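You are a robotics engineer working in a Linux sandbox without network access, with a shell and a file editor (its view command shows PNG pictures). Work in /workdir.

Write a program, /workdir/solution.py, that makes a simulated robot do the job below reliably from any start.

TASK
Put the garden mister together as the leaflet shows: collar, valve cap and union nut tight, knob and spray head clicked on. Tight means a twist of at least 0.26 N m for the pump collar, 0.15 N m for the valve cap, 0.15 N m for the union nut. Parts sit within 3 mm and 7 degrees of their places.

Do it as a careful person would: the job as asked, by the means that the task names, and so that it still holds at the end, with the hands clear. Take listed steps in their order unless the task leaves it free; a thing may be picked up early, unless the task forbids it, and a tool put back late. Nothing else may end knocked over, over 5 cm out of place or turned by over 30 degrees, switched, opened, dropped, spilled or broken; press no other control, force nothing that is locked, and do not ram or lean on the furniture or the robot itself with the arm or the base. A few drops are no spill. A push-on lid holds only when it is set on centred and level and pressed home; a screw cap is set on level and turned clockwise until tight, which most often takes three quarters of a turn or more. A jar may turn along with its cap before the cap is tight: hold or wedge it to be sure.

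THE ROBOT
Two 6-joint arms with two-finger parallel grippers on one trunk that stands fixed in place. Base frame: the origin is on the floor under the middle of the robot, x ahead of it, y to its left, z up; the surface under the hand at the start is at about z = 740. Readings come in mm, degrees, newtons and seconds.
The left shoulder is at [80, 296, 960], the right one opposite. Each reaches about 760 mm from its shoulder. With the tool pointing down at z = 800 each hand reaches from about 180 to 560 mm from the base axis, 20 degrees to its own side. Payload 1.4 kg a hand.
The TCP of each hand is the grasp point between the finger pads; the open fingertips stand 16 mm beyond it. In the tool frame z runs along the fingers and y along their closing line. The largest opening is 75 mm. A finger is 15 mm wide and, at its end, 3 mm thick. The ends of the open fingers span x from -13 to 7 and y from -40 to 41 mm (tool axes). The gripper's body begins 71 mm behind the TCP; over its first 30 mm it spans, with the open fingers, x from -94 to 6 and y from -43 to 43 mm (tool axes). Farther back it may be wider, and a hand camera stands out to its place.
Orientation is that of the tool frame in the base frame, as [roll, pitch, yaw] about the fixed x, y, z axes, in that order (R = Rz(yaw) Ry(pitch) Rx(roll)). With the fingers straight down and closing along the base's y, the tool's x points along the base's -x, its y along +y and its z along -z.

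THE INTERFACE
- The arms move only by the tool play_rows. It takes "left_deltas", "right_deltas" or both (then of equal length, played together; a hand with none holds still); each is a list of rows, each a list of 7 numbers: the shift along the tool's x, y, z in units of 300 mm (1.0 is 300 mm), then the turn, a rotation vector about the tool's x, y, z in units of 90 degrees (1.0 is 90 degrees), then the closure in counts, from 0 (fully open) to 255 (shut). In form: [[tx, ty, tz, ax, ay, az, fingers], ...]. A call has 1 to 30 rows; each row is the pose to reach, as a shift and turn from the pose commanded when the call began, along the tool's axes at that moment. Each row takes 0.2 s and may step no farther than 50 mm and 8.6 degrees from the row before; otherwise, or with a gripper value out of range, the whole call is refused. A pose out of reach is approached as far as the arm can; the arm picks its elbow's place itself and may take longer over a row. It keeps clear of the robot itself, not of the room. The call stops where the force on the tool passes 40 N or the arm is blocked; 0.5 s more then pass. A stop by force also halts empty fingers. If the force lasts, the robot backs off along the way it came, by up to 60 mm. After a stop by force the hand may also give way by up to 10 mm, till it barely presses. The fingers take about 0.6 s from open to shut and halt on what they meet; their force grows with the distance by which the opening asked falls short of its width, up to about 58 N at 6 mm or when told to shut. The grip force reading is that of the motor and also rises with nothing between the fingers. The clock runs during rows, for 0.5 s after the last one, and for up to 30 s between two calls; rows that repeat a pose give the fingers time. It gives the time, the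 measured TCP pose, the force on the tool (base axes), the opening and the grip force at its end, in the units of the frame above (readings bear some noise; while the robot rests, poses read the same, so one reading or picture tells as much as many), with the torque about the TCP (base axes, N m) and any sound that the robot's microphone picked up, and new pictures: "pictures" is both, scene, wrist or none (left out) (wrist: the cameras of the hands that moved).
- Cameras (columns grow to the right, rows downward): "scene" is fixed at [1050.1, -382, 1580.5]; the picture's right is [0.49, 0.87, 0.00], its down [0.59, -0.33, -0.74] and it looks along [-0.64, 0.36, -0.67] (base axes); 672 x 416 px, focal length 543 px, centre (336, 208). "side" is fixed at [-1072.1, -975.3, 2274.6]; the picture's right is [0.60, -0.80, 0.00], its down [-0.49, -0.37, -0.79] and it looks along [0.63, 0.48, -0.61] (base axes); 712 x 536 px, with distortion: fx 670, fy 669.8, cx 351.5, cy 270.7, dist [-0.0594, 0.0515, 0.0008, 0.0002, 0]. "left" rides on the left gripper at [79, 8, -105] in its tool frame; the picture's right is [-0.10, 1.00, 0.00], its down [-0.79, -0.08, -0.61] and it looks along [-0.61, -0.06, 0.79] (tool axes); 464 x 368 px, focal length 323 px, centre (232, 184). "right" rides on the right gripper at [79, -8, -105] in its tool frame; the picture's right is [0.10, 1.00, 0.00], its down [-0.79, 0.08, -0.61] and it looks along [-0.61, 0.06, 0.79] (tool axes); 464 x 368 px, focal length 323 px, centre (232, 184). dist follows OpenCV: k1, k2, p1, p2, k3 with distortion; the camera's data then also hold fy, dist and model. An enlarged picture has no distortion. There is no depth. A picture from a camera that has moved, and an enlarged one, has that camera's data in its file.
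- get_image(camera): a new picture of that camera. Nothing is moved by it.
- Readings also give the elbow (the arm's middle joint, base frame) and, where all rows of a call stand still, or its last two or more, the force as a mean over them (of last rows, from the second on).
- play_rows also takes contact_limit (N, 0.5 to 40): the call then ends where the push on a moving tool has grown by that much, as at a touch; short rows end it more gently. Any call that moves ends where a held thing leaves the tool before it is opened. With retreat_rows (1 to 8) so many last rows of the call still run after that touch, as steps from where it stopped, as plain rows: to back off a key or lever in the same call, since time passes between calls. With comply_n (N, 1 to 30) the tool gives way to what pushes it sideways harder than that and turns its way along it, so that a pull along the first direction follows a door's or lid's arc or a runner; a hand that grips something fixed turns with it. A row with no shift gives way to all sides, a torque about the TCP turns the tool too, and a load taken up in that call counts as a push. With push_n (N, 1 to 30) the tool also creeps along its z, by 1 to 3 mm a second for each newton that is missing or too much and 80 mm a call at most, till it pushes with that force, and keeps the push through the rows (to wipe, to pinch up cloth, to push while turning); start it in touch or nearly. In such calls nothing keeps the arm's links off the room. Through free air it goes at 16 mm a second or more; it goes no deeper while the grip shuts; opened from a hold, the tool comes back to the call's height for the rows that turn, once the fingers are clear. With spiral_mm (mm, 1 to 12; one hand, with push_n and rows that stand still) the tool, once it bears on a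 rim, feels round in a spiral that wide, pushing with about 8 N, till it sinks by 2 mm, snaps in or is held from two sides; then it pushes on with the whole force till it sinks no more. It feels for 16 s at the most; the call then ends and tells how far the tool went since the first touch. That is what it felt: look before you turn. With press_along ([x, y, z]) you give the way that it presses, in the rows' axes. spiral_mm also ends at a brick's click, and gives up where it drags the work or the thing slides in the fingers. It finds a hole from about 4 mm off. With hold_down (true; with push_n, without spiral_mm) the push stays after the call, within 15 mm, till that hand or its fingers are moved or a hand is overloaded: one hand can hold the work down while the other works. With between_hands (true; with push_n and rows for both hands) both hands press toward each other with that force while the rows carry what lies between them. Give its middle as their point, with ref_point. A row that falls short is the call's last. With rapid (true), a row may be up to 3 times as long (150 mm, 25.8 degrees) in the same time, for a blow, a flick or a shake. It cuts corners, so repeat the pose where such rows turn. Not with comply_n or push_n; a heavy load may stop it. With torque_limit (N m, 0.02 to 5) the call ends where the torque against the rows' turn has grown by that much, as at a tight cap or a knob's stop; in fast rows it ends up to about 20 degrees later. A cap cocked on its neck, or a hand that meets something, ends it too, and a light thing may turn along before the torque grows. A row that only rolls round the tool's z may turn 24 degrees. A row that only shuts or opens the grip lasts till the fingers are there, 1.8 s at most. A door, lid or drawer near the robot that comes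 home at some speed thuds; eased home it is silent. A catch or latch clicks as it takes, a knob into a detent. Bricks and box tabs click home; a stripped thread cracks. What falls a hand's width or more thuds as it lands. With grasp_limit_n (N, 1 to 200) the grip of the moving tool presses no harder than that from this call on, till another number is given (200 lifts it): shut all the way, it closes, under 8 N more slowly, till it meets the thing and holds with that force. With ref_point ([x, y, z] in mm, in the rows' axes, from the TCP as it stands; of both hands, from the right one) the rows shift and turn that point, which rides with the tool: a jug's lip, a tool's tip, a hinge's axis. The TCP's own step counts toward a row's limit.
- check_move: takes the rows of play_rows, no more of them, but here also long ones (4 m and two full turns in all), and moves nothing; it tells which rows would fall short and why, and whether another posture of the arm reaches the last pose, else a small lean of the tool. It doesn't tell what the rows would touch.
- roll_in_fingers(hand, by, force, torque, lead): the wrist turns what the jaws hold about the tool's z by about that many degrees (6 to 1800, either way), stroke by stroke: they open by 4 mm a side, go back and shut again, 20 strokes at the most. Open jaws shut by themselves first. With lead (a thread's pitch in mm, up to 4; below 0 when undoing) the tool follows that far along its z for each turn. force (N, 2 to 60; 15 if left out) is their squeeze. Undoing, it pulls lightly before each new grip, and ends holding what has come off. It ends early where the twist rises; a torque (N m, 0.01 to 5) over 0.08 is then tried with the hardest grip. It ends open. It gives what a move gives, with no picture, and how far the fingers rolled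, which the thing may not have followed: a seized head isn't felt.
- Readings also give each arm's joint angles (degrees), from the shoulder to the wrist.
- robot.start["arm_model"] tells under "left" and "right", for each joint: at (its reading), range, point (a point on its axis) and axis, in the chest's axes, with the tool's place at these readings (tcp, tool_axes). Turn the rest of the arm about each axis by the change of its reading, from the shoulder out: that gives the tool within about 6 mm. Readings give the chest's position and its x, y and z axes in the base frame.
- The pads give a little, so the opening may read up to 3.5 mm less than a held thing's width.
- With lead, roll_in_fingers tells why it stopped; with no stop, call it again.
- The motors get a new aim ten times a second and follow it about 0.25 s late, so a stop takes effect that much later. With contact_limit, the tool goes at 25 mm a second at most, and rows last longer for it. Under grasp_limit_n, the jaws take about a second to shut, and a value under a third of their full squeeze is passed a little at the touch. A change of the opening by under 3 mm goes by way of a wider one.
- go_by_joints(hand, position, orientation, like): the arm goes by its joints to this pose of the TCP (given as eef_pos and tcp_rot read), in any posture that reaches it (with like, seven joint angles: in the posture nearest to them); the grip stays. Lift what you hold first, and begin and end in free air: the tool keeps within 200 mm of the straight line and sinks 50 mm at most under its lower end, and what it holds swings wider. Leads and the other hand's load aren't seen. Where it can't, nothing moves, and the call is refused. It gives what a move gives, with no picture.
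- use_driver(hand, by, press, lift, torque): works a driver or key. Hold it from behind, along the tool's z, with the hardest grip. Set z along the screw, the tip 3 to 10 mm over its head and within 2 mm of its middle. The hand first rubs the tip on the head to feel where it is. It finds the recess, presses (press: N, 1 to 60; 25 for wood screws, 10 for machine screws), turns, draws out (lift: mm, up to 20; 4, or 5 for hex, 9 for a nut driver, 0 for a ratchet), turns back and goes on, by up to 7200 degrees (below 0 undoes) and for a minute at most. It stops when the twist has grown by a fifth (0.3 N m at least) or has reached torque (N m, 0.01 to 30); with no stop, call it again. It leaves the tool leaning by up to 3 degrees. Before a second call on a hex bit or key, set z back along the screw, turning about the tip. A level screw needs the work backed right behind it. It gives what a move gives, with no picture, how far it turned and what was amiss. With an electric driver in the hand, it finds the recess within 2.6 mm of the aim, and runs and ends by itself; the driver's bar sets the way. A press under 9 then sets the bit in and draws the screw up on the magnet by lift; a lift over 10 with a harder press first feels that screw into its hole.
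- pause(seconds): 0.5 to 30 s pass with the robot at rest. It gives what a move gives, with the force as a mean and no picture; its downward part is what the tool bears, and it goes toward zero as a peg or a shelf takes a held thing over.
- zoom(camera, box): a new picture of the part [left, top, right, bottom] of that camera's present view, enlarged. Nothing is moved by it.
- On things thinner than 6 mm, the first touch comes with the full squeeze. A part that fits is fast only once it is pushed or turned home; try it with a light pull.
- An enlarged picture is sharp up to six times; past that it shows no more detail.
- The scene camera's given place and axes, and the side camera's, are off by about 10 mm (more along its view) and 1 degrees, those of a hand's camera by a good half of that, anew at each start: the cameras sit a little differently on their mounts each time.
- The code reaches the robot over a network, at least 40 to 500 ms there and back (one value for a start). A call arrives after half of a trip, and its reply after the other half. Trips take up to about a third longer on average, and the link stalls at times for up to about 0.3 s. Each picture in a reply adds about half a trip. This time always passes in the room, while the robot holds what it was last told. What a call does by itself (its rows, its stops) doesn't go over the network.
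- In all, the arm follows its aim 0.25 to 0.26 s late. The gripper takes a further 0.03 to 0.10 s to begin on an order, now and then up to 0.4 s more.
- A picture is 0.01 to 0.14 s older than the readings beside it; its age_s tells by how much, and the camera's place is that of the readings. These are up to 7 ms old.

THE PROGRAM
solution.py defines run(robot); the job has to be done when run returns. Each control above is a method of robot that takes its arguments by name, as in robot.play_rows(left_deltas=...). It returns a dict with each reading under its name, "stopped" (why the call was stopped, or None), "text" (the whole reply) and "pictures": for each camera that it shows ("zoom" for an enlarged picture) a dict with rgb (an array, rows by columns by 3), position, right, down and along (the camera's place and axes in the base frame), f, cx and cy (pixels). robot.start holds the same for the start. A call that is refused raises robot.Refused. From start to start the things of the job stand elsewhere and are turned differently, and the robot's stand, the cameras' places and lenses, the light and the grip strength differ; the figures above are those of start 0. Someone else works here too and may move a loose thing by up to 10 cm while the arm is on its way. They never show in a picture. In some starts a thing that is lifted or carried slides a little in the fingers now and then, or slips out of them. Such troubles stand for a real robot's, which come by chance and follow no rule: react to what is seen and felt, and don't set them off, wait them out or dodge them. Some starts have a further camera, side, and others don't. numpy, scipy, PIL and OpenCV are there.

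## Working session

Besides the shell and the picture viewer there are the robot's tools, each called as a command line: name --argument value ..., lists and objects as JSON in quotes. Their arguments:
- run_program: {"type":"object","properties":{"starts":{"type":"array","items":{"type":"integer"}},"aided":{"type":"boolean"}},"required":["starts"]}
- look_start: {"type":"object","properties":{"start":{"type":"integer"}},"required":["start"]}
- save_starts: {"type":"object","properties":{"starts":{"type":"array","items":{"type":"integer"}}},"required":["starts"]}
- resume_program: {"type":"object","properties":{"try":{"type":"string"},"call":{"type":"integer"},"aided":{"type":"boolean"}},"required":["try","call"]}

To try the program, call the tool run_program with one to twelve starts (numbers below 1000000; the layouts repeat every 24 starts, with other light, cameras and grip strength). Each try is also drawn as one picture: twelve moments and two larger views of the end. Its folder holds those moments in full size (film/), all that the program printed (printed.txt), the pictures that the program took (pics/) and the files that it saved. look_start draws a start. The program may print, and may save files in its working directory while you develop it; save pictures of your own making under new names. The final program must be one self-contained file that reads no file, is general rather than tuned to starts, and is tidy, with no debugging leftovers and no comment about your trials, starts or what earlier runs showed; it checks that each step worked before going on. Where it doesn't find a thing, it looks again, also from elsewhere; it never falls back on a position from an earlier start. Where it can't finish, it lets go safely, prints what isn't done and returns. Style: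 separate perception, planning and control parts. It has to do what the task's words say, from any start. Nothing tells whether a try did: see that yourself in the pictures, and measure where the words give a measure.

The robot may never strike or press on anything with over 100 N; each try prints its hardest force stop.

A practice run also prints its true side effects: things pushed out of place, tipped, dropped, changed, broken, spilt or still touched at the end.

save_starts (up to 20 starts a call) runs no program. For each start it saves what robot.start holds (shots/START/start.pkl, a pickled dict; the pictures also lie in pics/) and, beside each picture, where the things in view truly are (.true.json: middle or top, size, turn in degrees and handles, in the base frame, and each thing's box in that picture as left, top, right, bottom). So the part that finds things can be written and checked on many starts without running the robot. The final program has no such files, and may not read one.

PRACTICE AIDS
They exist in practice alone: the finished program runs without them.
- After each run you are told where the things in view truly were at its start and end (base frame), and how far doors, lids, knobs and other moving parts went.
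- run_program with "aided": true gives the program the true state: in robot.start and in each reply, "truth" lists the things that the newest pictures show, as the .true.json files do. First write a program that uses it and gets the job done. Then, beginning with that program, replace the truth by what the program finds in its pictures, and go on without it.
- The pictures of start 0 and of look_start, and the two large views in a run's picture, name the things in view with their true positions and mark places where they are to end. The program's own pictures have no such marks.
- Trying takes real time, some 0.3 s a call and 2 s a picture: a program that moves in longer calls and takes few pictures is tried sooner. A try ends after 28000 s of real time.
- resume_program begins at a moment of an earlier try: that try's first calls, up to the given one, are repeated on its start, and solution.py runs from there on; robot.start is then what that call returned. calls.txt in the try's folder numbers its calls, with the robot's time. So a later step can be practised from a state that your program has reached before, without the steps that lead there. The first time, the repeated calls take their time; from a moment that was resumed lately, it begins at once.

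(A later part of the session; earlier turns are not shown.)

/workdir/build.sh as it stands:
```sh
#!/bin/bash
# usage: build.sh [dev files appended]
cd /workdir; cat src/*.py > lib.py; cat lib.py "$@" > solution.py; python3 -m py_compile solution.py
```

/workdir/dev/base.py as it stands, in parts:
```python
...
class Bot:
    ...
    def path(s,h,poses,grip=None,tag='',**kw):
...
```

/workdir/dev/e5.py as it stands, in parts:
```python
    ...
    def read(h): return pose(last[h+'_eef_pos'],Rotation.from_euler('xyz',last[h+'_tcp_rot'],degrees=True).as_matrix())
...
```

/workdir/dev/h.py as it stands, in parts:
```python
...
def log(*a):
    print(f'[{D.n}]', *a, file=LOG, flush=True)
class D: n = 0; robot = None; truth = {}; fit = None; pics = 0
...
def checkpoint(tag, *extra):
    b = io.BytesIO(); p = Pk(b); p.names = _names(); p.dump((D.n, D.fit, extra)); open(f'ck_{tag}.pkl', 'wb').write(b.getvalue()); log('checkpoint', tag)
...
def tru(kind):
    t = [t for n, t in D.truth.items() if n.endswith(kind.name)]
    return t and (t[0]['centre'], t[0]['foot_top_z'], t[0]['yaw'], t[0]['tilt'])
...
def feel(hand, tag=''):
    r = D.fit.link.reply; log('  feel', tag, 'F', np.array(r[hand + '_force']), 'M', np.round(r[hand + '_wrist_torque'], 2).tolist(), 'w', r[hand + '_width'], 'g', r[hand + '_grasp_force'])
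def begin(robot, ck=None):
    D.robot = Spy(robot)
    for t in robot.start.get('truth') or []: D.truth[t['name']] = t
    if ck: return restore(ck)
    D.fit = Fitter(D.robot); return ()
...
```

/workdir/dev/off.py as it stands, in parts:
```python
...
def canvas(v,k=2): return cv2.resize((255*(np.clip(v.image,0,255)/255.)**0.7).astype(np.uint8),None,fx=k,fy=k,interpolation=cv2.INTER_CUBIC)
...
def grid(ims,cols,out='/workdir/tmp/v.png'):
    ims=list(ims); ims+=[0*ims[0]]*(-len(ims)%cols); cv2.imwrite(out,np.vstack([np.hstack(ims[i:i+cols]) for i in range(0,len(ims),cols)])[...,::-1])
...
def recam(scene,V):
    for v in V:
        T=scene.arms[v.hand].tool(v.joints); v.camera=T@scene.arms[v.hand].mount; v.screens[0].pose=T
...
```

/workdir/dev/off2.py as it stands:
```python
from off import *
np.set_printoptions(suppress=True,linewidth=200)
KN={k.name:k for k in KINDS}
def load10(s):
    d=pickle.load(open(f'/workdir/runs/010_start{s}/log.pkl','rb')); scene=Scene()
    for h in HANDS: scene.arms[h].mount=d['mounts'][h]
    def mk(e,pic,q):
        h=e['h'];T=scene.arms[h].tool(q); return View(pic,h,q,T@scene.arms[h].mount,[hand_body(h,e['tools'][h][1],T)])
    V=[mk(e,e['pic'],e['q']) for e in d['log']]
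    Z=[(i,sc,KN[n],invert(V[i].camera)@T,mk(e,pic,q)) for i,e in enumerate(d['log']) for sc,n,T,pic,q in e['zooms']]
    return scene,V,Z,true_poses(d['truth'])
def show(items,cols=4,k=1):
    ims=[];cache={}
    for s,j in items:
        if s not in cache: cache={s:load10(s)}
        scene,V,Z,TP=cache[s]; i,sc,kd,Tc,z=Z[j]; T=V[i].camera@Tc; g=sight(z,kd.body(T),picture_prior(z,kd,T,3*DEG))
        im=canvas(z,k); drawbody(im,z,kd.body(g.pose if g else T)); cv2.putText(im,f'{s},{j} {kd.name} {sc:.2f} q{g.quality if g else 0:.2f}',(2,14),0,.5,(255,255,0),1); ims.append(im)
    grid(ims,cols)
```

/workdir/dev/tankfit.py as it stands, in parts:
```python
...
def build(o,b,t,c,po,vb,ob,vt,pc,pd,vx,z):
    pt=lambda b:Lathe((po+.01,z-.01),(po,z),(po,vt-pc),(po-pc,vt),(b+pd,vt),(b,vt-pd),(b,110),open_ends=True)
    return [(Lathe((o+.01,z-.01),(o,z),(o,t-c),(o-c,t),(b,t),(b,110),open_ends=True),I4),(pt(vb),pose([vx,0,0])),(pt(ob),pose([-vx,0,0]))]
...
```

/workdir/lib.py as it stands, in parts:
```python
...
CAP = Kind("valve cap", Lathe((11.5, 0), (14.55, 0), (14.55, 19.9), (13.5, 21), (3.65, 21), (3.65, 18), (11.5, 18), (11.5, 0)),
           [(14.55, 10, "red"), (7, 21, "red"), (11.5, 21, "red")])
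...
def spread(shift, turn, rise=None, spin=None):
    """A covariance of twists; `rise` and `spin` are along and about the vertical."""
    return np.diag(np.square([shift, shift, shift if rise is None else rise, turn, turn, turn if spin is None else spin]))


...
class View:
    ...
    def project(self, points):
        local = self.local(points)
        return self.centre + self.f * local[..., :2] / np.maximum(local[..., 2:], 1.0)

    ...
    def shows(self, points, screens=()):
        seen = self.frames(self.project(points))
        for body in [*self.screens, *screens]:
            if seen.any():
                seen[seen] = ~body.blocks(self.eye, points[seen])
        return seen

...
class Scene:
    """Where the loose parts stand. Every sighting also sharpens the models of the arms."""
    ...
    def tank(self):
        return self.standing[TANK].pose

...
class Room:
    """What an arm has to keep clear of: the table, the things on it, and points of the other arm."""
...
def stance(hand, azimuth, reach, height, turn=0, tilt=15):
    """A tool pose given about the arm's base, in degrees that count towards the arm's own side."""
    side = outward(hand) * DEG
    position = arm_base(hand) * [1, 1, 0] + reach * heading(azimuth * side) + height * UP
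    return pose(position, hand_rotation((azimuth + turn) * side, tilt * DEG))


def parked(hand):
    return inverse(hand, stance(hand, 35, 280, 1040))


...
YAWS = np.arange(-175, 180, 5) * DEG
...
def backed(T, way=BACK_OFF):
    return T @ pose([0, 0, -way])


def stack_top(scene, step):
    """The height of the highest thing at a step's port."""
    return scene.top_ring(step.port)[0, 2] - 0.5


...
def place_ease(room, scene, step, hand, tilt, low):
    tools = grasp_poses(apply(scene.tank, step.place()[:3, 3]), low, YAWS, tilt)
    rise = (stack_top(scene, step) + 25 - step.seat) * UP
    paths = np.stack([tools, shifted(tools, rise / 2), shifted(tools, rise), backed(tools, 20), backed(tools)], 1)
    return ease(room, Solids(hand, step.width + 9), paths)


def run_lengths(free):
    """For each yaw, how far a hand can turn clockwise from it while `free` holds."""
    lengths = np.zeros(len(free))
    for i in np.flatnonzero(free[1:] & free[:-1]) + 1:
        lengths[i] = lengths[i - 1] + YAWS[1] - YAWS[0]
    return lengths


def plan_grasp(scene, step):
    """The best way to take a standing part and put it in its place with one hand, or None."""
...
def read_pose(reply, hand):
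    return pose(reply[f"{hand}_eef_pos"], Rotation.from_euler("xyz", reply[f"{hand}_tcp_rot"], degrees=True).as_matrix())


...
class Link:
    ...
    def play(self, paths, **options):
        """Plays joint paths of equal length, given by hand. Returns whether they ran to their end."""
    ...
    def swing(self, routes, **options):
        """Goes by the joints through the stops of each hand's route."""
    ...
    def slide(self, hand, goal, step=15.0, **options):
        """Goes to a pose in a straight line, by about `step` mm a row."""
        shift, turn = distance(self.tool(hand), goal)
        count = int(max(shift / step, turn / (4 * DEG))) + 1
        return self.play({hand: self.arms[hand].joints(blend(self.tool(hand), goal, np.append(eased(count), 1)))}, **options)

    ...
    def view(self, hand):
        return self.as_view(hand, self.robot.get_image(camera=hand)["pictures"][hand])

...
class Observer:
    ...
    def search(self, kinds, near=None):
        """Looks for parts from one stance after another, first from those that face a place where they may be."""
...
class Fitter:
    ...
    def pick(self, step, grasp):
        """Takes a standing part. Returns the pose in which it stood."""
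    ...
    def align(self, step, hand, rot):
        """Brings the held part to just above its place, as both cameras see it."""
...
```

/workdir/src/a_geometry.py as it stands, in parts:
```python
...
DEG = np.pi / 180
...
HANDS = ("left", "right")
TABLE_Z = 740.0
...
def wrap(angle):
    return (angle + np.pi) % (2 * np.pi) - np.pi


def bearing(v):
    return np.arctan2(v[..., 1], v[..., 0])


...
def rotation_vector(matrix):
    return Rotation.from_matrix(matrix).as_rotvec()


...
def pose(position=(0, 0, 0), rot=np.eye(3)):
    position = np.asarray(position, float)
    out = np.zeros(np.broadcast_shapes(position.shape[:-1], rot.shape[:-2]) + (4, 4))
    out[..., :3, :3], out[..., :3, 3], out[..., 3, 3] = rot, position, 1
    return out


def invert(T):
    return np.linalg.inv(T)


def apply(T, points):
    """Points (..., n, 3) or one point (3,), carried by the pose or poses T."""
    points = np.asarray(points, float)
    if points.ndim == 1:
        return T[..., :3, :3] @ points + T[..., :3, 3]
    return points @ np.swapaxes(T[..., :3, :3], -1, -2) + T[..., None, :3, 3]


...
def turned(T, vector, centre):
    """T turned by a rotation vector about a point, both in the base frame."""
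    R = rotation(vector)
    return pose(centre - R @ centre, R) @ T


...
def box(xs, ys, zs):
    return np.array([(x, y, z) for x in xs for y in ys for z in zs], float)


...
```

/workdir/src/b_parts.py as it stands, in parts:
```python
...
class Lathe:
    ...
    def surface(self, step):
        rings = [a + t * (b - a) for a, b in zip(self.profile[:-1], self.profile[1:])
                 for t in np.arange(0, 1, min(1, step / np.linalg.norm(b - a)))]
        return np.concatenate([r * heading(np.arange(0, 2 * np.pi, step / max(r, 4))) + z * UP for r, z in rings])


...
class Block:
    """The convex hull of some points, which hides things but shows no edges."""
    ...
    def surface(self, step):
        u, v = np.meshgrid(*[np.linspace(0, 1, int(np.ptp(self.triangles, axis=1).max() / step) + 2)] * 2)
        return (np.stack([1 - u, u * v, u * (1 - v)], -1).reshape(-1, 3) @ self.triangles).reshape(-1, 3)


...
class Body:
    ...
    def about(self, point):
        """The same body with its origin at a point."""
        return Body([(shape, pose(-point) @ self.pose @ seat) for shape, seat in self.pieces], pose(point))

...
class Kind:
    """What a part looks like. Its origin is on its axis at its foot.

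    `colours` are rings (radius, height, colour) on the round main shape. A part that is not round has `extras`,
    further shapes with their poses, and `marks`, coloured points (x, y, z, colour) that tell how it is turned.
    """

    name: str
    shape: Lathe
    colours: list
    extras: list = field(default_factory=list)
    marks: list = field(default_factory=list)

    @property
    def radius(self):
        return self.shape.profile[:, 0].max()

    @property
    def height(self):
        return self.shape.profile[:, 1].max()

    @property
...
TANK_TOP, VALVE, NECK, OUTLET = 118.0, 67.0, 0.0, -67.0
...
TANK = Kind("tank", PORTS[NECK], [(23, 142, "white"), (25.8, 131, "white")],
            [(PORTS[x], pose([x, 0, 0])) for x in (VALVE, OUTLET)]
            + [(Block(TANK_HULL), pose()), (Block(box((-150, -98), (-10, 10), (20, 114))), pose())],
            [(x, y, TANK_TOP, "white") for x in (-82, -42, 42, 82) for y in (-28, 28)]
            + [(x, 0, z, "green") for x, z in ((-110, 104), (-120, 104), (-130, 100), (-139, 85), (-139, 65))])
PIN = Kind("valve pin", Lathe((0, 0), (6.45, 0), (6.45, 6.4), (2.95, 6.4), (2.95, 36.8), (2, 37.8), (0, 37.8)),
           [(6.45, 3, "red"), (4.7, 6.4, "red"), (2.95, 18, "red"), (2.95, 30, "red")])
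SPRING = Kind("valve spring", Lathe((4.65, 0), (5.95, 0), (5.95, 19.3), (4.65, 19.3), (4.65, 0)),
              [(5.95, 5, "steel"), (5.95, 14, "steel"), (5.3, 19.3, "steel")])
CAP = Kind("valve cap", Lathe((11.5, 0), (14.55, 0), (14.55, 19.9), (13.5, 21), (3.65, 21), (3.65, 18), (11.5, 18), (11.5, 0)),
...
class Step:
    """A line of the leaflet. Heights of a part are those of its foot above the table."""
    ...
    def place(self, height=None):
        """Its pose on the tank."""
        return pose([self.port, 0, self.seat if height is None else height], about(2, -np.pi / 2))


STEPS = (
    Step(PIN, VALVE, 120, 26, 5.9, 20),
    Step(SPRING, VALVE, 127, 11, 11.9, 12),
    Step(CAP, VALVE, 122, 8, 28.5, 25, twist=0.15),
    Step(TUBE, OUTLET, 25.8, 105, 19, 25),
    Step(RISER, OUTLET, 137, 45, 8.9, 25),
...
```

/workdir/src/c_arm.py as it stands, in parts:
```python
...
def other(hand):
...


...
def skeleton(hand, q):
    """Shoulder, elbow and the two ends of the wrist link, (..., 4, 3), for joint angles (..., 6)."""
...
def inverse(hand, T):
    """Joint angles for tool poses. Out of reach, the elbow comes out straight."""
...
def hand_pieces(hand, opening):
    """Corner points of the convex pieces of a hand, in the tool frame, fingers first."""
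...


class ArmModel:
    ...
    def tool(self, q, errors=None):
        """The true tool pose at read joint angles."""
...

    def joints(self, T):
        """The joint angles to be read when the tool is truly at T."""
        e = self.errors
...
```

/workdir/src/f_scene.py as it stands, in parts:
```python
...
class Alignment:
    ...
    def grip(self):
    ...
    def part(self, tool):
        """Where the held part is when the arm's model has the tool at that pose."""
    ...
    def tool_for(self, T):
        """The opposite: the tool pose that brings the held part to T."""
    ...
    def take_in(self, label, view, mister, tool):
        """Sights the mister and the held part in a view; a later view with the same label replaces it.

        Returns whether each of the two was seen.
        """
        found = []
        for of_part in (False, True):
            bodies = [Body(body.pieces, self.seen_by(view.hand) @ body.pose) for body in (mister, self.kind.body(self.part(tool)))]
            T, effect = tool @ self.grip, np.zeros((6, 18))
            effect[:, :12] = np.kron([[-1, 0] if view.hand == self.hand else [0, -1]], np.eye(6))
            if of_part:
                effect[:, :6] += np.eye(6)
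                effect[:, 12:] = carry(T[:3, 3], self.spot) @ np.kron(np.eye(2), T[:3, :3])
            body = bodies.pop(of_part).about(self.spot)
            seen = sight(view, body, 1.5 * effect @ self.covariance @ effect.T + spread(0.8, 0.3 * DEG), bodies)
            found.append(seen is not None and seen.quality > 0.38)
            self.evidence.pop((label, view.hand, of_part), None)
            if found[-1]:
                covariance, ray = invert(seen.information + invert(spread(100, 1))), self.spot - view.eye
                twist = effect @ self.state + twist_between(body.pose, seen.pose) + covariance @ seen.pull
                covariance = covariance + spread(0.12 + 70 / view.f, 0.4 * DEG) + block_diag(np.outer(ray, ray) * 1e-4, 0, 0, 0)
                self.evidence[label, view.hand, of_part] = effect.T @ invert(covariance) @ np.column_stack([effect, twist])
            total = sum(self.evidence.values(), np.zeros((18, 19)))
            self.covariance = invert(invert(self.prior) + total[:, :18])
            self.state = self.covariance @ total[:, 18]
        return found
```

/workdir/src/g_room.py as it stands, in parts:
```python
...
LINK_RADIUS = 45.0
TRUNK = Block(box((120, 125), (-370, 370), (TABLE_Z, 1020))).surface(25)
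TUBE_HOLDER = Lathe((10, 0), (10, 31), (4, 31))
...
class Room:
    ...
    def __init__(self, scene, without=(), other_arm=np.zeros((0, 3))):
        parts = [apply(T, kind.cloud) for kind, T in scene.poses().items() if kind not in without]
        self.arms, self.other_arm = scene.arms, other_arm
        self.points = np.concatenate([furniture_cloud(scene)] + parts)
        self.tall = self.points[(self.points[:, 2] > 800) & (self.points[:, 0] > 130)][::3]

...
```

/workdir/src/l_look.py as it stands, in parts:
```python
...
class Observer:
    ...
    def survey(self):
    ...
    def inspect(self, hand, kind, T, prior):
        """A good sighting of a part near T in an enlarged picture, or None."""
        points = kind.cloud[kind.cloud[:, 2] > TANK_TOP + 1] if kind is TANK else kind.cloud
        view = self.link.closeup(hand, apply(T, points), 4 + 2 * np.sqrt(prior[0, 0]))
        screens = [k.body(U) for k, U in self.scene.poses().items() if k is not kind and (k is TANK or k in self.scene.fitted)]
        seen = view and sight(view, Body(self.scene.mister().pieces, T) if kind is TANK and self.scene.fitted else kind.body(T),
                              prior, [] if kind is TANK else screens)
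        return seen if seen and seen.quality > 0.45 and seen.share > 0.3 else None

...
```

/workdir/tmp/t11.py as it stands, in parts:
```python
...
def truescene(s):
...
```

View /workdir/tmp/v.png

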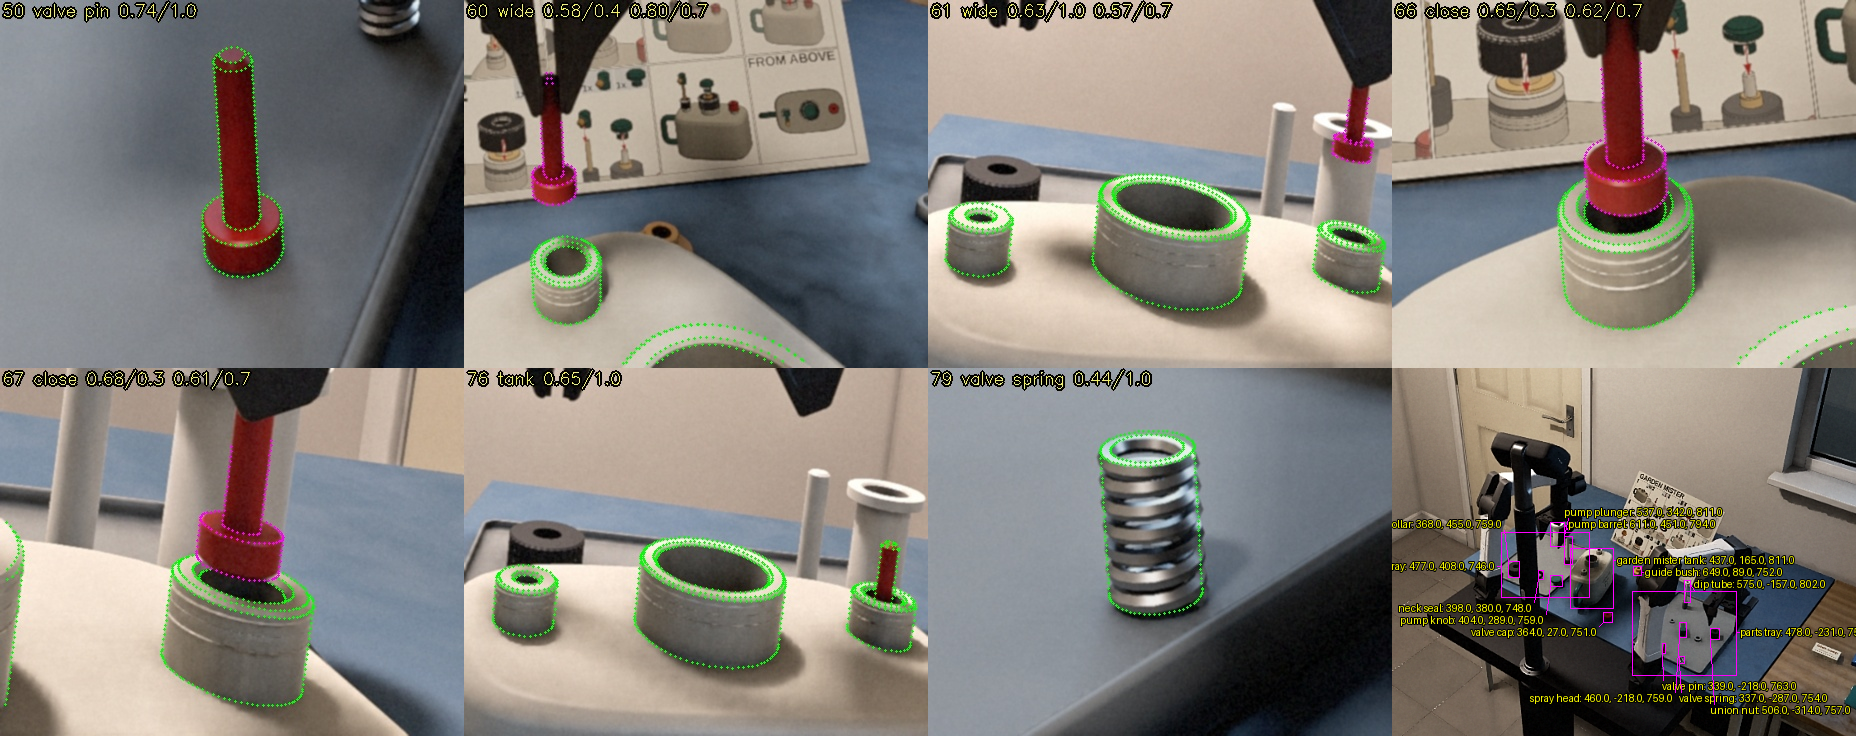

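```bash
cd /workdir && cat > dev/x2.py <<'E'
import re
@guarded
def run(robot):
    begin(robot); f=D.fit; link=f.link
    link.swing({h:[parked(h)] for h in HANDS})
    def check(h,Ts):
        steps=invert(read_pose(link.reply,h))@np.array(Ts)
        r=robot.check_move(**{h+'_deltas':np.column_stack([steps[:,:3,3]/300,rotation_vector(steps[:,:3,:3])/(90*DEG),np.zeros(len(steps))]).tolist()})
        m=re.search(r'row (\d+): ([^;]*)',r['text']); return (int(m[1])-1,m[2][:40]) if m else (None,r['text'][-80:])
    h='left'
    for reach,z,tilt in ((300,800,10),(400,800,10),(480,800,15),(580,810,45),(650,760,45),(300,1000,15),(450,1000,15),(300,1090,15),(560,950,45),(420,950,45),(420,760,45)):
        az=np.r_[0,np.arange(-25,-96,-2.5)][:30]; Ts=[stance(h,a,reach,z,0,tilt) for a in az]; i,t=check(h,Ts)
        log(reach,z,tilt,i is not None and (az[i],skeleton(h,inverse(h,Ts[i]))[1:].round().tolist(),Ts[i][:3,3]),t)
    for az,z,tilt,turn in ((0,800,0,0),(0,800,30,0),(0,915,45,0),(0,1000,15,0),(0,760,45,0),(-40,800,0,0),(-40,800,30,0),(-40,900,40,0),(40,800,30,0),(0,800,20,80),(-40,800,20,80),(-40,800,20,-80)):
        rs=np.arange(400,100,-10); Ts=[stance(h,az,r,z,turn,tilt) for r in rs]; i,t=check(h,Ts)
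        log(az,z,tilt,turn,i is not None and (rs[i],(inverse(h,Ts[i])/DEG).round(),apply(Ts[i],np.concatenate(hand_pieces(h,75)))[:,0].min().round()),t)
E
./build.sh dev/h.py dev/x2.py; cat > tmp/t12.py <<'E'
import sys; sys.path.insert(0,'/workdir/tmp')
from t11 import *
ims=[]
for s in range(12):
    sc=truescene(s); _,V,Z,TP=load10(s); sc2=Scene(); sc2.arms=sc.arms; recam(sc,V)
    u,v=np.meshgrid(np.linspace(-20,-215,390),np.linspace(95,-5,200))
    P=apply(sc.leaflet,np.stack([v*np.sin(38*DEG),u,v*np.cos(38*DEG)],-1))
    c=P[100,290]; best=min([w for w in V if w.shows(c+np.array([[0,25,0],[0,-25,0],[10,0,20],[-10,0,-10.]])).all()] or V,key=lambda w:np.linalg.norm(w.eye-c))
    ims.append(cv2.remap(canvas(best,1),best.project(P).astype(np.float32),None,cv2.INTER_CUBIC))
grid(ims,4)
E
rm -f tmp/v.png; python3 tmp/t12.py
```

```text
   off dip tube
```

run_program --starts '[0]' --aided true

```text
start 0: the program ran to its end; ended at 13 s after 24 calls; force stops 0; side effects: none; picture: runs/012_start0/film.png
truly, at the start (base frame, mm): garden mister tank middle [437.0, 165.0, 811.0], turned 14.0 degrees; neck seal middle [398.0, 380.0, 748.0], turned -152.0 degrees; pump barrel middle [611.0, 451.0, 794.0], turned -40.0 degrees; pump plunger middle [537.0, 342.0, 811.0], turned -30.0 degrees; guide bush middle [649.0, 89.0, 752.0], turned -76.0 degrees; valve pin middle [339.0, -218.0, 763.0], turned -21.0 degrees; valve spring middle [337.0, -287.0, 754.0], turned -162.0 degrees; dip tube middle [575.0, -157.0, 802.0], turned -88.0 degrees; riser pipe middle [519.0, -6.0, 777.0], turned -99.0 degrees; pump collar middle [368.0, 455.0, 759.0], turned -85.0 degrees; pump knob middle [404.0, 289.0, 759.0], turned -97.0 degrees; valve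 cap middle [364.0, 27.0, 751.0], turned -81.0 degrees; union nut middle [506.0, -314.0, 757.0], turned 148.0 degrees; spray head middle [460.0, -218.0, 759.0], turned 119.0 degrees; parts tray middle [477.0, 408.0, 746.0], turned -85.0 degrees; parts tray middle [478.0, -231.0, 757.0], turned -88.0 degrees
truly, at the end (base frame, mm): garden mister tank middle [437.0, 165.0, 811.0], turned 14.0 degrees; neck seal middle [398.0, 380.0, 748.0], turned -152.0 degrees; pump barrel middle [611.0, 451.0, 794.0], turned -40.0 degrees; pump plunger middle [537.0, 342.0, 811.0], turned -30.0 degrees; guide bush middle [649.0, 89.0, 752.0], turned -76.0 degrees; valve pin middle [339.0, -218.0, 763.0], turned -21.0 degrees; valve spring middle [337.0, -287.0, 754.0], turned -162.0 degrees; dip tube middle [575.0, -157.0, 802.0], turned -88.0 degrees; riser pipe middle [519.0, -6.0, 777.0], turned -99.0 degrees; pump collar middle [368.0, 455.0, 759.0], turned -85.0 degrees; pump knob middle [404.0, 289.0, 759.0], turned -97.0 degrees; valve cap middle [364.0, 27.0, 751.0], turned -81.0 degrees; union nut middle [506.0, -314.0, 757.0], turned 148.0 degrees; spray head middle [460.0, -218.0, 759.0], turned 119.0 degrees; parts tray middle [477.0, 408.0, 746.0], turned -85.0 degrees; parts tray middle [478.0, -231.0, 757.0], turned -88.0 degrees
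```

```bash
cd /workdir && cat runs/012_start0/log.txt | sed 's/np.float64//g; s/np.int64//g' | cut -c1-220
```

```text
[1] 300 800 10 ((-60.0), [[115.0, 205.0, 1208.0], [211.0, 39.0, 1044.0], [217.0, 28.0, 971.0]], array([210. ,  40.2, 800. ])) the arm would meet the robot's body
[1] 400 800 10 ((-67.5), [[130.0, 132.0, 1168.0], [214.0, -71.0, 1044.0], [219.0, -83.0, 971.0]], array([213.1, -69.6, 800. ])) the arm would meet the robot's body
[1] 480 800 15 ((-70.0), [[136.0, 90.0, 1129.0], [217.0, -133.0, 1043.0], [224.0, -151.0, 972.0]], array([ 224.2, -151.1,  800. ])) the arm would meet the robot's body
[1] 580 810 45 ((-75.0), [[117.0, 87.0, 1132.0], [174.0, -126.0, 1011.0], [188.0, -177.0, 959.0]], array([ 210.1, -260.2,  810. ])) the arm would meet the robot's body
[1] 650 760 45 ((-75.0), [[130.0, 38.0, 1040.0], [192.0, -194.0, 961.0], [206.0, -244.0, 909.0]], array([ 228.2, -327.9,  760. ])) the arm would meet the robot's body
[1] 300 1000 15 ((-95.0), [[57.0, 271.0, 1224.0], [36.0, 21.0, 1243.0], [34.0, 2.0, 1172.0]], array([  33.9,    1.1, 1000. ])) the arm would meet the robot's body
[1] 450 1000 15 False every row is in reach
[1] 300 1090 15 ((-95.0), [[55.0, 246.0, 1222.0], [36.0, 21.0, 1333.0], [34.0, 2.0, 1262.0]], array([  33.9,    1.1, 1090. ])) the arm would meet the robot's body
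[1] 560 950 45 ((-82.5), [[82.0, 131.0, 1177.0], [115.0, -118.0, 1151.0], [122.0, -170.0, 1099.0]], array([ 133.1, -255.2,  950. ])) the arm would meet the other arm
[1] 420 950 45 False every row is in reach
[1] 420 760 45 ((-67.5), [[122.0, 151.0, 1183.0], [168.0, 40.0, 961.0], [188.0, -8.0, 909.0]], array([220.7, -88. , 760. ])) the arm would meet the robot's body
[1] 0 800 0 0 ((150), array([  0.,   0., 150.,  29.,   0.,  -0.]), (97.0)) the arm would meet the robot's body
[1] 0 800 30 0 ((240), array([  0.,  -5., 159.,  -4.,   0.,  -0.]), (142.0)) the arm would meet the robot's body
[1] 0 915 45 0 ((220), array([  0., -46., 156.,  25.,   0.,  -0.]), (110.0)) the arm would meet the robot's body
[1] 0 1000 15 0 False every row is in reach
[1] 0 760 45 0 ((250), array([  0.,  17., 174., -55.,   0.,  -0.]), (140.0)) the arm would meet the robot's body
[1] -40 800 0 0 ((180), array([-40.,   6., 144.,  30.,   0.,  -0.]), (108.0)) the arm would meet the robot's body
[1] -40 800 30 0 ((270), array([-40.,   1., 153.,  -4.,   0.,   0.]), (143.0)) the arm would meet the robot's body
[1] -40 900 40 0 ((210), array([-40., -43., 156.,  27.,  -0.,   0.]), (82.0)) the arm would meet the robot's body
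[1] 40 800 30 0 ((290), array([ 40.,   5., 148.,  -4.,  -0.,   0.]), (146.0)) the arm would meet the robot's body
[1] 0 800 20 80 ((160), array([ -6., -10., 158.,  31.,  20.,  85.]), (153.0)) the arm would meet the robot's body
[1] -40 800 20 80 ((200), array([-44.,  -1., 150.,  29.,  20.,  84.]), (85.0)) the arm would meet the robot's body
[1] -40 800 20 -80 ((220), array([-36.,   4., 145.,  29., -20., -84.]), (137.0)) the arm would meet the robot's body
```

View /workdir/tmp/v.png

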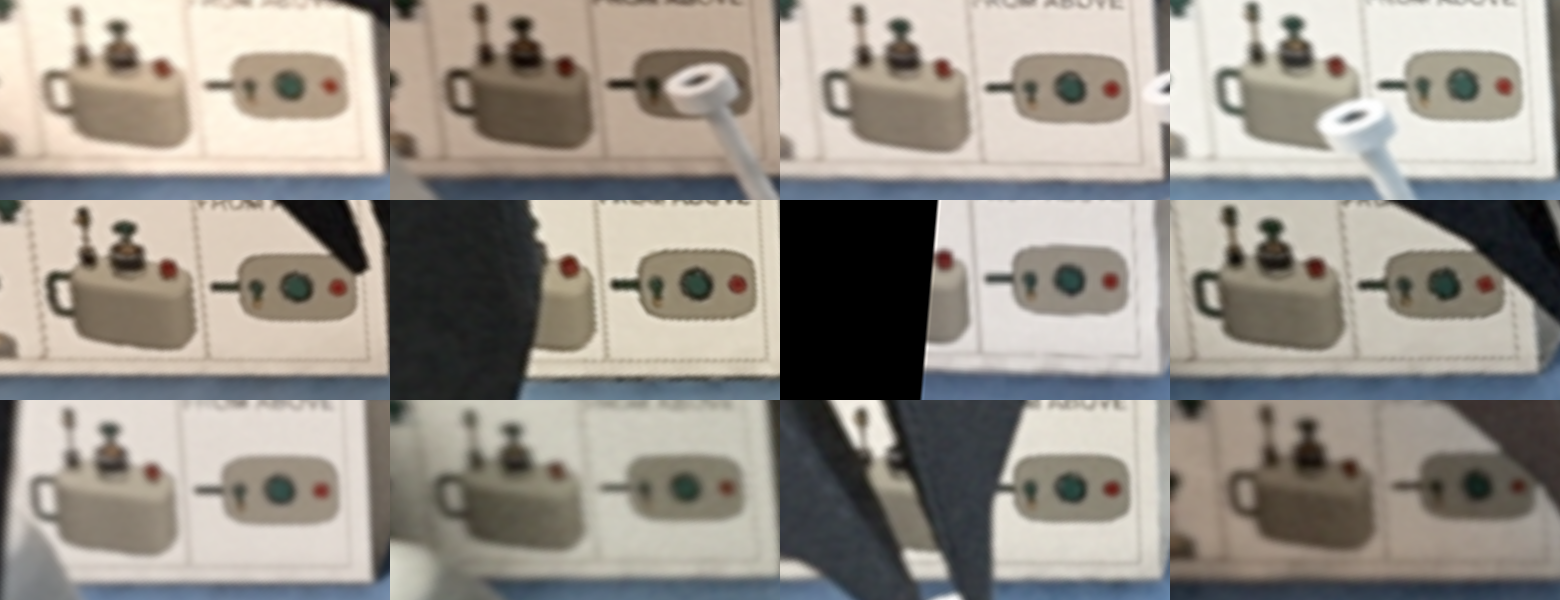

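```bash
cd /workdir && python3 - <<'E'
s=open('src/g_room.py').read()
s=s.replace("TRUNK = Block(box((120, 125), (-370, 370), (TABLE_Z, 1020))).surface(25)","TRUNK = np.concatenate([box([x], np.arange(-450, 451, 15), np.arange(low, high, 15)) for x, low, high in\n                        ((162, TABLE_Z, 905), (125, 905, 1020))])")
s=s.replace("(self.points[:, 0] > 130)","(self.points[:, 0] > 170)")
open('src/g_room.py','w').write(s)
s=open('src/b_parts.py').read()
s=s.replace("    marks: list = field(default_factory=list)\n","    marks: list = field(default_factory=list)\n    clarity: float = 1.0\n")
s=s.replace('''tell how it is turned.
''','''tell how it is turned.
    `clarity` is the share of the model's edges that truly show.
''')
s=s.replace('(5.3, 19.3, "steel")])','(5.3, 19.3, "steel")], clarity=0.75)').replace("Step(PIN, VALVE, 120,","Step(PIN, VALVE, 116,").replace("Step(SPRING, VALVE, 127,","Step(SPRING, VALVE, 123.5,")
open('src/b_parts.py','w').write(s)
s=open('src/l_look.py').read()
s=s.replace("seen.quality > 0.45 and","seen.quality > 0.45 * kind.clarity and")
open('src/l_look.py','w').write(s)
s=open('src/f_scene.py').read()
s=s.replace("seen.quality > 0.38)","seen.quality > 0.38 * (self.kind.clarity if of_part else 1))")
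open('src/f_scene.py','w').write(s)
E
cat > dev/x1.py <<'E'
CK=None; FIRST=0
@guarded
def run(robot):
    begin(robot,CK); f=D.fit; link,scene=f.link,f.scene
    if not CK: f.observer.survey(); checkpoint('survey')
    for st in STEPS[FIRST:11]:
        g=plan_grasp(scene,st); h=g.hand; log('=====',st.kind.name,h,round(g.tilt/DEG))
        T=f.pick(st,g); feel(h,'lifted')
        al,above=f.align(st,h,about(2,g.place_yaw-g.pick_yaw)@T[:3,:3]); checkpoint(st.kind.name.split()[-1]+'_al',al,g,T)
        top=stack_top(scene,st); z=top-2
        while z>st.seat-12:
            ok=link.slide(h,al.tool_for(above(z)),step=3 if z<st.seat+12 else 6,contact_limit=12); p=apply(invert(scene.tank),al.part(link.tool(h))[:3,3]); feel(h,f'{z:.0f} {p}')
            if not ok or link.reply[h+'_force'][2]>6: break
            z-=3 if z<st.seat+14 or z>top-6 else min(25,z-st.seat-11)
        link.grip(h,st.width+9); link.slide(h,backed(link.tool(h))); link.view(other(h)); log('truth',tru(st.kind),tru(TANK))
        f.mover.loads[h]=None; scene.fitted[st.kind]=st.place(tru(st.kind)[1][0]-740)
        f.observer.inspect(other(h),TANK,scene.tank,spread(3,.5*DEG))
        checkpoint(st.kind.name.split()[-1])
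E
./build.sh dev/h.py dev/x1.py
```

```text
(no output)
```

run_program --starts '[2]' --aided true

```text
start 2: the program ran to its end; ended at 382 s after 247 calls; force stops 0; side effects: none; picture: runs/013_start2/film.png
truly, at the start (base frame, mm): garden mister tank middle [518.0, -31.0, 811.0], turned -85.0 degrees; neck seal middle [551.0, 233.0, 748.0], turned 152.0 degrees; pump barrel middle [433.0, 473.0, 790.0], turned -135.0 degrees; pump plunger middle [391.0, 303.0, 811.0], turned 125.0 degrees; guide bush middle [336.0, -40.0, 752.0], turned -175.0 degrees; valve pin middle [358.0, -111.0, 759.0], turned -105.0 degrees; valve spring middle [385.0, -36.0, 750.0], turned 85.0 degrees; dip tube middle [585.0, -270.0, 802.0], turned -90.0 degrees; riser pipe middle [472.0, -188.0, 777.0], turned 29.0 degrees; pump collar middle [353.0, 61.0, 755.0], turned 77.0 degrees; pump knob middle [306.0, 327.0, 755.0], turned 17.0 degrees; valve cap middle [679.0, -488.0, 751.0], turned 5.0 degrees; union nut middle [482.0, -420.0, 757.0], turned 58.0 degrees; spray head middle [537.0, -416.0, 759.0], turned -157.0 degrees; parts tray middle [485.0, -340.0, 757.0], turned -90.0 degrees; parts tray middle [485.0, 290.0, 746.0], turned -90.0 degrees
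truly, at the end (base frame, mm): garden mister tank middle [522.0, -27.0, 811.0], turned -84.0 degrees; neck seal middle [551.0, 233.0, 748.0], turned 152.0 degrees; pump barrel middle [433.0, 473.0, 790.0], turned -135.0 degrees; pump plunger middle [391.0, 303.0, 811.0], turned 125.0 degrees; guide bush middle [336.0, -40.0, 752.0], turned -175.0 degrees; valve pin middle [532.0, -120.0, 875.0], turned -110.0 degrees; valve spring middle [533.0, -121.0, 873.0], turned -13.0 degrees; dip tube middle [518.0, 15.0, 825.0], turned -78.0 degrees; riser pipe middle [518.0, 15.0, 914.0], turned -4.0 degrees; pump collar middle [353.0, 61.0, 755.0], turned 77.0 degrees; pump knob middle [306.0, 327.0, 755.0], turned 17.0 degrees; valve cap middle [532.0, -121.0, 881.0], turned 38.0 degrees; union nut middle [518.0, 15.0, 883.0], turned 144.0 degrees; spray head middle [537.0, -416.0, 759.0], turned -157.0 degrees; parts tray middle [485.0, 290.0, 746.0], turned -90.0 degrees; parts tray middle [485.0, -340.0, 757.0], turned -90.0 degrees
Traceback (most recent call last):
  File "solution.py", line 1808, in run
    try: f(robot)
         ~^^^^^^^
  File "solution.py", line 1818, in run
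    T=f.pick(st,g); feel(h,'lifted')
  File "solution.py", line 1662, in pick
    raise Trouble(f"the {kind.name} is not where it was")
<run_path>.Trouble: the neck seal is not where it was
```

```bash
cd /workdir && sed -n '/checkpoint survey/,$p' runs/013_start2/log.txt | grep -v "align\|checkp" | cut -c1-150
```

```text
[46] ===== valve pin right 20
[48] inspect right valve pin [ 365.5 -113.4  740. ] 0.73/1.0 [-0.4  0.1  2.4]
[52]   feel lifted F [ 0.6  0.8 -1.3] M [-0.01, 0.05, -0.04] w 4.8 g 20.4
[63]   feel 132 [ 67.3   1.1 134.3] F [ 1.1  0.2 -0.5] M [-0.03, 0.03, 0.02] w 4.8 g 20.4
[64]   feel 129 [ 67.   -0.1 127.1] F [2.5 0.7 0.7] M [-0.01, 0.03, -0.03] w 4.8 g 20.2
[65]   feel 126 [ 67.6  -0.1 126.2] F [2.5 1.1 1.1] M [-0.01, 0.02, -0.02] w 4.8 g 20.2
[66]   feel 123 [ 66.5   0.5 124.4] F [-1.9 -0.8 -0.9] M [-0.03, 0.01, 0.0] w 4.8 g 20.1
[67]   feel 120 [ 65.8   0.  120.3] F [-0.3 -0.2 -0.1] M [-0.02, -0.01, -0.01] w 4.8 g 19.8
[68]   feel 117 [ 66.8  -0.3 117.4] F [-0.7 -0.1 -0.3] M [-0.04, 0.03, -0.03] w 4.8 g 20.4
[69]   feel 114 [ 67.    0.2 115.2] F [0.5 1.  6.4] M [0.0, 0.06, -0.03] w 4.8 g 20.6
[72] truth ([527.0, -124.0, 875.0], [856.0, 894.0], -111.0, 0) ([518.0, -31.0, 811.0], [740.0, 882.0], -85.0, 0)
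[73] inspect left tank [527.4 -59.7 739.9] 0.61/0.9 [3.9 2.1 5.2]
[73] ===== valve spring right 25
[75] inspect right valve spring [391.9 -37.7 740. ] 0.45/1.0 [0.1 1.8 1.3]
[80]   feel lifted F [ 0.7  0.5 -1.4] M [0.03, -0.02, 0.02] w 11.5 g 12.7
[97]   feel 152 [ 66.3   0.6 154.7] F [-0.2  0.8  0.5] M [-0.05, -0.01, -0.01] w 11.2 g 11.4
[98]   feel 149 [ 67.4  -0.6 148.9] F [1.6 0.2 0.6] M [-0.02, 0.03, 0.02] w 11.2 g 11.1
[99]   feel 146 [ 66.8   0.6 147.1] F [-1.1 -0.4 -0.1] M [-0.02, -0.06, 0.02] w 11.2 g 10.9
[100]   feel 134 [ 67.6   1.2 135.5] F [-1.   0.4  0.1] M [-0.01, 0.01, 0.0] w 11.2 g 10.9
[101]   feel 132 [ 66.6  -0.4 130.7] F [-0.4 -0.1  0.2] M [0.02, 0.02, 0.01] w 11.2 g 10.6
[102]   feel 128 [ 67.3  -0.1 128.8] F [-0.1 -0.2  2. ] M [-0.02, -0.04, -0.02] w 11.2 g 11.3
[103]   feel 126 [ 67.2   0.2 126.1] F [-2.3 -1.4  3.1] M [0.02, -0.03, -0.01] w 11.2 g 10.8
[104]   feel 122 [ 66.4  -0.2 125.5] F [-1.6  0.2  8.5] M [0.03, 0.03, -0.03] w 11.2 g 10.3
[107] truth ([527.0, -125.0, 873.0], [863.0, 883.0], -14.0, 0) ([518.0, -31.0, 811.0], [740.0, 882.0], -85.0, 0)
[108] inspect left tank [527.  -59.8 739.9] 0.48/0.5 [1.4 0.7 5. ]
[108] ===== valve cap right 45
[110] inspect right valve cap [ 684.  -492.2  740. ] 0.74/1.0 [ 1.3  1.5 -0.5]
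[116]   feel lifted F [ 0.1 -0.6 -0.4] M [-0.03, -0.01, 0.0] w 27.7 g 23.9
[127]   feel 152 [ 67.    0.2 154.3] F [1.3 1.1 1. ] M [0.01, -0.01, 0.02] w 27.7 g 24.2
[128]   feel 149 [ 67.2   0.2 150.7] F [ 0.2 -0.5  0.7] M [-0.02, 0.05, 0.01] w 27.7 g 23.3
[129]   feel 146 [ 68.    0.4 144.5] F [-1.8 -1.1 -0.2] M [-0.01, -0.02, 0.01] w 27.7 g 23.0
[130]   feel 133 [ 66.7  -0.3 133.6] F [ 0.2 -2.   0.3] M [-0.01, 0.02, 0.02] w 27.7 g 23.5
[131]   feel 130 [ 66.9  -0.4 129.5] F [-1.  -1.5  2. ] M [0.06, 0.06, -0.02] w 27.7 g 23.8
[132]   feel 127 [ 66.7   1.8 129.3] F [-1.8 -1.1  3.6] M [0.07, 0.14, 0.02] w 27.7 g 23.6
[133]   feel 124 [ 65.1   5.1 128.5] F [ 0.1 -1.8  5.8] M [0.04, 0.12, 0.01] w 27.7 g 23.8
[134]   feel 121 [ 64.7   6.1 128. ] F [-1.8 -0.7  9.6] M [0.01, 0.0, -0.03] w 27.7 g 23.8
[137] truth ([533.0, -122.0, 881.0], [871.0, 892.0], 40.0, 0) ([520.0, -28.0, 811.0], [740.0, 882.0], -82.0, 0)
[138] inspect left tank [527.3 -59.6 739.9] 0.51/1.0 [4.9 2.4 4.8]
[138] ===== dip tube right 40
[140] inspect right dip tube [ 592.3 -273.1  744. ] 0.82/0.8 [ 0.4 -2.2  1.2]
[147]   feel lifted F [ 0.2  0.4 -0.8] M [0.02, -0.01, -0.01] w 17.8 g 22.3
[159]   feel 132 [-67.1  -0.4 131.3] F [ 0.7  0.5 -0.2] M [-0.06, -0.01, 0.0] w 17.8 g 22.6
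[160]   feel 129 [-67.   -0.4 127.5] F [1.  1.  0.2] M [0.04, -0.01, 0.02] w 17.8 g 22.6
[161]   feel 126 [-68.2  -0.3 124.6] F [1.1 1.6 0.6] M [-0.02, 0.04, 0.01] w 17.8 g 22.7
[162]   feel 101 [-67.    0.1 102.6] F [2.1 0.8 1. ] M [0.01, -0.01, 0.01] w 17.8 g 22.4
[163]   feel 76 [-66.3   0.6  77.8] F [-0.1  1.2  0. ] M [0.04, -0.01, 0.0] w 17.8 g 22.6
[164]   feel 51 [-67.3  -1.1  51.4] F [ 0.7  0.8 -0.7] M [0.02, 0.03, 0.02] w 17.8 g 22.7
[165]   feel 37 [-65.9   0.1  36.3] F [ 0.3 -0.4  1. ] M [0.02, -0.03, -0.01] w 17.8 g 22.4
[166]   feel 34 [-67.2  -0.1  32.1] F [1.  1.1 0.7] M [0.01, 0.04, -0.01] w 17.8 g 22.1
[167]   feel 31 [-67.2   0.3  30.9] F [-1.8 -1.4 -0.7] M [0.07, 0.02, -0.01] w 17.8 g 22.9
[168]   feel 28 [-67.9  -0.4  29.4] F [-0.3  0.1  1.7] M [0.02, 0.03, 0.02] w 17.8 g 22.4
[169]   feel 25 [-68.    4.1  28.4] F [0.5 0.3 4.9] M [-0.01, 0.06, -0.02] w 17.8 g 22.7
[170]   feel 22 [-70.2   7.7  27.5] F [-2.7 -0.8  8.3] M [-0.02, 0.03, 0.01] w 17.8 g 22.9
[173] truth ([518.0, 14.0, 825.0], [766.0, 883.0], -75.0, 0) ([522.0, -27.0, 811.0], [740.0, 882.0], -84.0, 0)
[174] inspect left tank [527.3 -59.7 739.9] 0.54/0.9 [6.8 6.9 3.7]
[174] ===== riser pipe right 35
[176] inspect right riser pipe [ 478.8 -190.8  740. ] 0.83/1.0 [-0.  -0.1  0.3]
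[183]   feel lifted F [ 1.1  0.3 -0.6] M [-0.03, 0.0, 0.0] w 8.2 g 24.6
[194]   feel 140 [-66.4   0.9 141.6] F [-2.  -1.2 -0.9] M [0.02, -0.05, -0.04] w 8.2 g 25.1
[195]   feel 137 [-67.    1.2 137.6] F [1.6 1.5 5.6] M [-0.07, 0.05, -0.02] w 8.2 g 25.6
[196]   feel 134 [-68.1   1.  137. ] F [0.5 0.4 6.1] M [-0.06, 0.03, 0.0] w 8.2 g 24.6
[199] truth ([519.0, 15.0, 914.0], [877.0, 951.0], 0.0, 0) ([522.0, -27.0, 811.0], [740.0, 882.0], -84.0, 0)
[200] inspect left tank [527.3 -59.7 739.9] 0.55/0.8 [4.8 6.  3.9]
[200] ===== union nut right 45
[202] inspect right union nut [ 489.2 -423.1  744. ] 0.81/1.0 [-1.4 -0.6  0.7]
[209]   feel lifted F [0.6 0.4 0.5] M [0.0, -0.03, -0.04] w 28.6 g 20.3
[233]   feel 208 [-67.3  -0.2 207.9] F [-2.  -1.5 -0.7] M [0.02, -0.01, -0.02] w 28.6 g 20.5
[234]   feel 205 [-66.5  -1.9 203.7] F [2.9 2.  0.3] M [0.03, 0.03, 0.01] w 28.6 g 20.7
[235]   feel 202 [-67.2   0.1 203.6] F [0.  0.2 0.4] M [-0.01, 0.0, -0.02] w 28.6 g 20.3
[236]   feel 177 [-67.8   1.2 181.2] F [-0.4 -0.3  1.1] M [0.0, 0.07, 0.01] w 28.6 g 20.9
[237]   feel 152 [-67.1   0.1 151.4] F [0.4 0.6 1.4] M [-0.01, 0.02, 0.01] w 28.6 g 20.9
[238]   feel 135 [-66.4  -0.1 134.9] F [0.8 0.7 0.6] M [0.0, 0.04, -0.01] w 28.6 g 20.7
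[239]   feel 132 [-68.5   1.2 133.2] F [-3.  -1.7  0.9] M [0.02, 0.02, -0.01] w 28.6 g 20.2
[240]   feel 129 [-70.2   0.9 132.6] F [ 0.4 -0.7  6.7] M [0.02, 0.1, 0.0] w 28.6 g 20.5
[243] truth ([518.0, 15.0, 883.0], [871.0, 896.0], 144.0, 0) ([522.0, -27.0, 811.0], [740.0, 882.0], -84.0, 0)
[244] inspect left tank [527.  -59.7 739.9] 0.64/0.8 [4.4 5.3 5. ]
[244] ===== neck seal left 45
[247] inspect left neck seal [559.6 232.4 744. ] 0.44/1.0 REJECT
[247] Traceback (most recent call last):
  File "solution.py", line 1808, in run
    try: f(robot)
         ~^^^^^^^
  File "solution.py", line 1818, in run
    T=f.pick(st,g); feel(h,'lifted')
  File "solution.py", line 1662, in pick
    raise Trouble(f"the {kind.name} is not where it was")
<run_path>.Trouble: the neck seal is not where it was
```

```bash
cd /workdir && grep "checkpoint" runs/013_start2/log.txt | tr '\n' ' '; sed -n '126,127p' runs/013_start2/calls.txt | cut -c1-200; head -2 runs/013_start2/calls.txt | cut -c1-200
cat > dev/x3.py <<'E'
@guarded
def run(robot):
    al,g,T=begin(robot,'/workdir/runs/013_start2/ck_cap_al.pkl'); f=D.fit; link,scene=f.link,f.scene; link.reply=robot.start; st=STEPS[2]; h=g.hand
    rot=about(2,g.place_yaw-g.pick_yaw)@T[:3,:3]
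    def at(z,a=0): return al.tool_for(pose(apply(scene.tank,[st.port,0,z]),about(2,a)@rot))
    def where(): P=invert(scene.tank)@al.part(link.tool(h)); return f'{P[:3,3]} {wrap(bearing((scene.tank@P)[:3,0])-bearing(rot[:,0]))/DEG:.1f}'
    rl=run_lengths(np.isfinite(place_ease(Room(scene),scene,st,h,g.tilt,g.low))); log('yaw',g.place_yaw/DEG,[(round(y/DEG),round(r/DEG)) for y,r in zip(YAWS,rl) if r>0][-1])
    link.slide(h,at(134),step=6); link.slide(h,at(128.5),step=2); feel(h,where()); z=128.5
    for k in range(9):
        for a0 in (0,-20,-40):
            path=np.array([at(z-k*.5+a/360*3,a*DEG) for a in np.r_[np.linspace(a0,a0-20,6)[1:],a0-20]])
            ok=link.play({h:scene.arms[h].joints(path)},torque_limit=.3); feel(h,where())
            if not ok: break
        link.grip(h,st.width+9); link.view(other(h)); log('truth',tru(CAP),tru(TANK))
        if not ok: break
        link.play({h:scene.arms[h].joints(np.array([at(z+1.5-k*.5,a*DEG) for a in np.r_[np.linspace(a0-20,0,10)[1:],0]]))})
        link.grip(h,0,grasp_limit_n=25)
    link.slide(h,backed(link.tool(h)))
E
./build.sh dev/h.py dev/x3.py
```

```text
[46] checkpoint survey [62] checkpoint pin_al [73] checkpoint pin [96] checkpoint spring_al [108] checkpoint spring [126] checkpoint cap_al [138] checkpoint cap [158] checkpoint tube_al [174] checkpoint tube [193] checkpoint pipe_al [200] checkpoint pipe [232] checkpoint nut_al [244] checkpoint nut 126 203.1 s zoom
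127 204.4 s play_rows
1 3.4 s play_rows
2 3.5 s get_image
```

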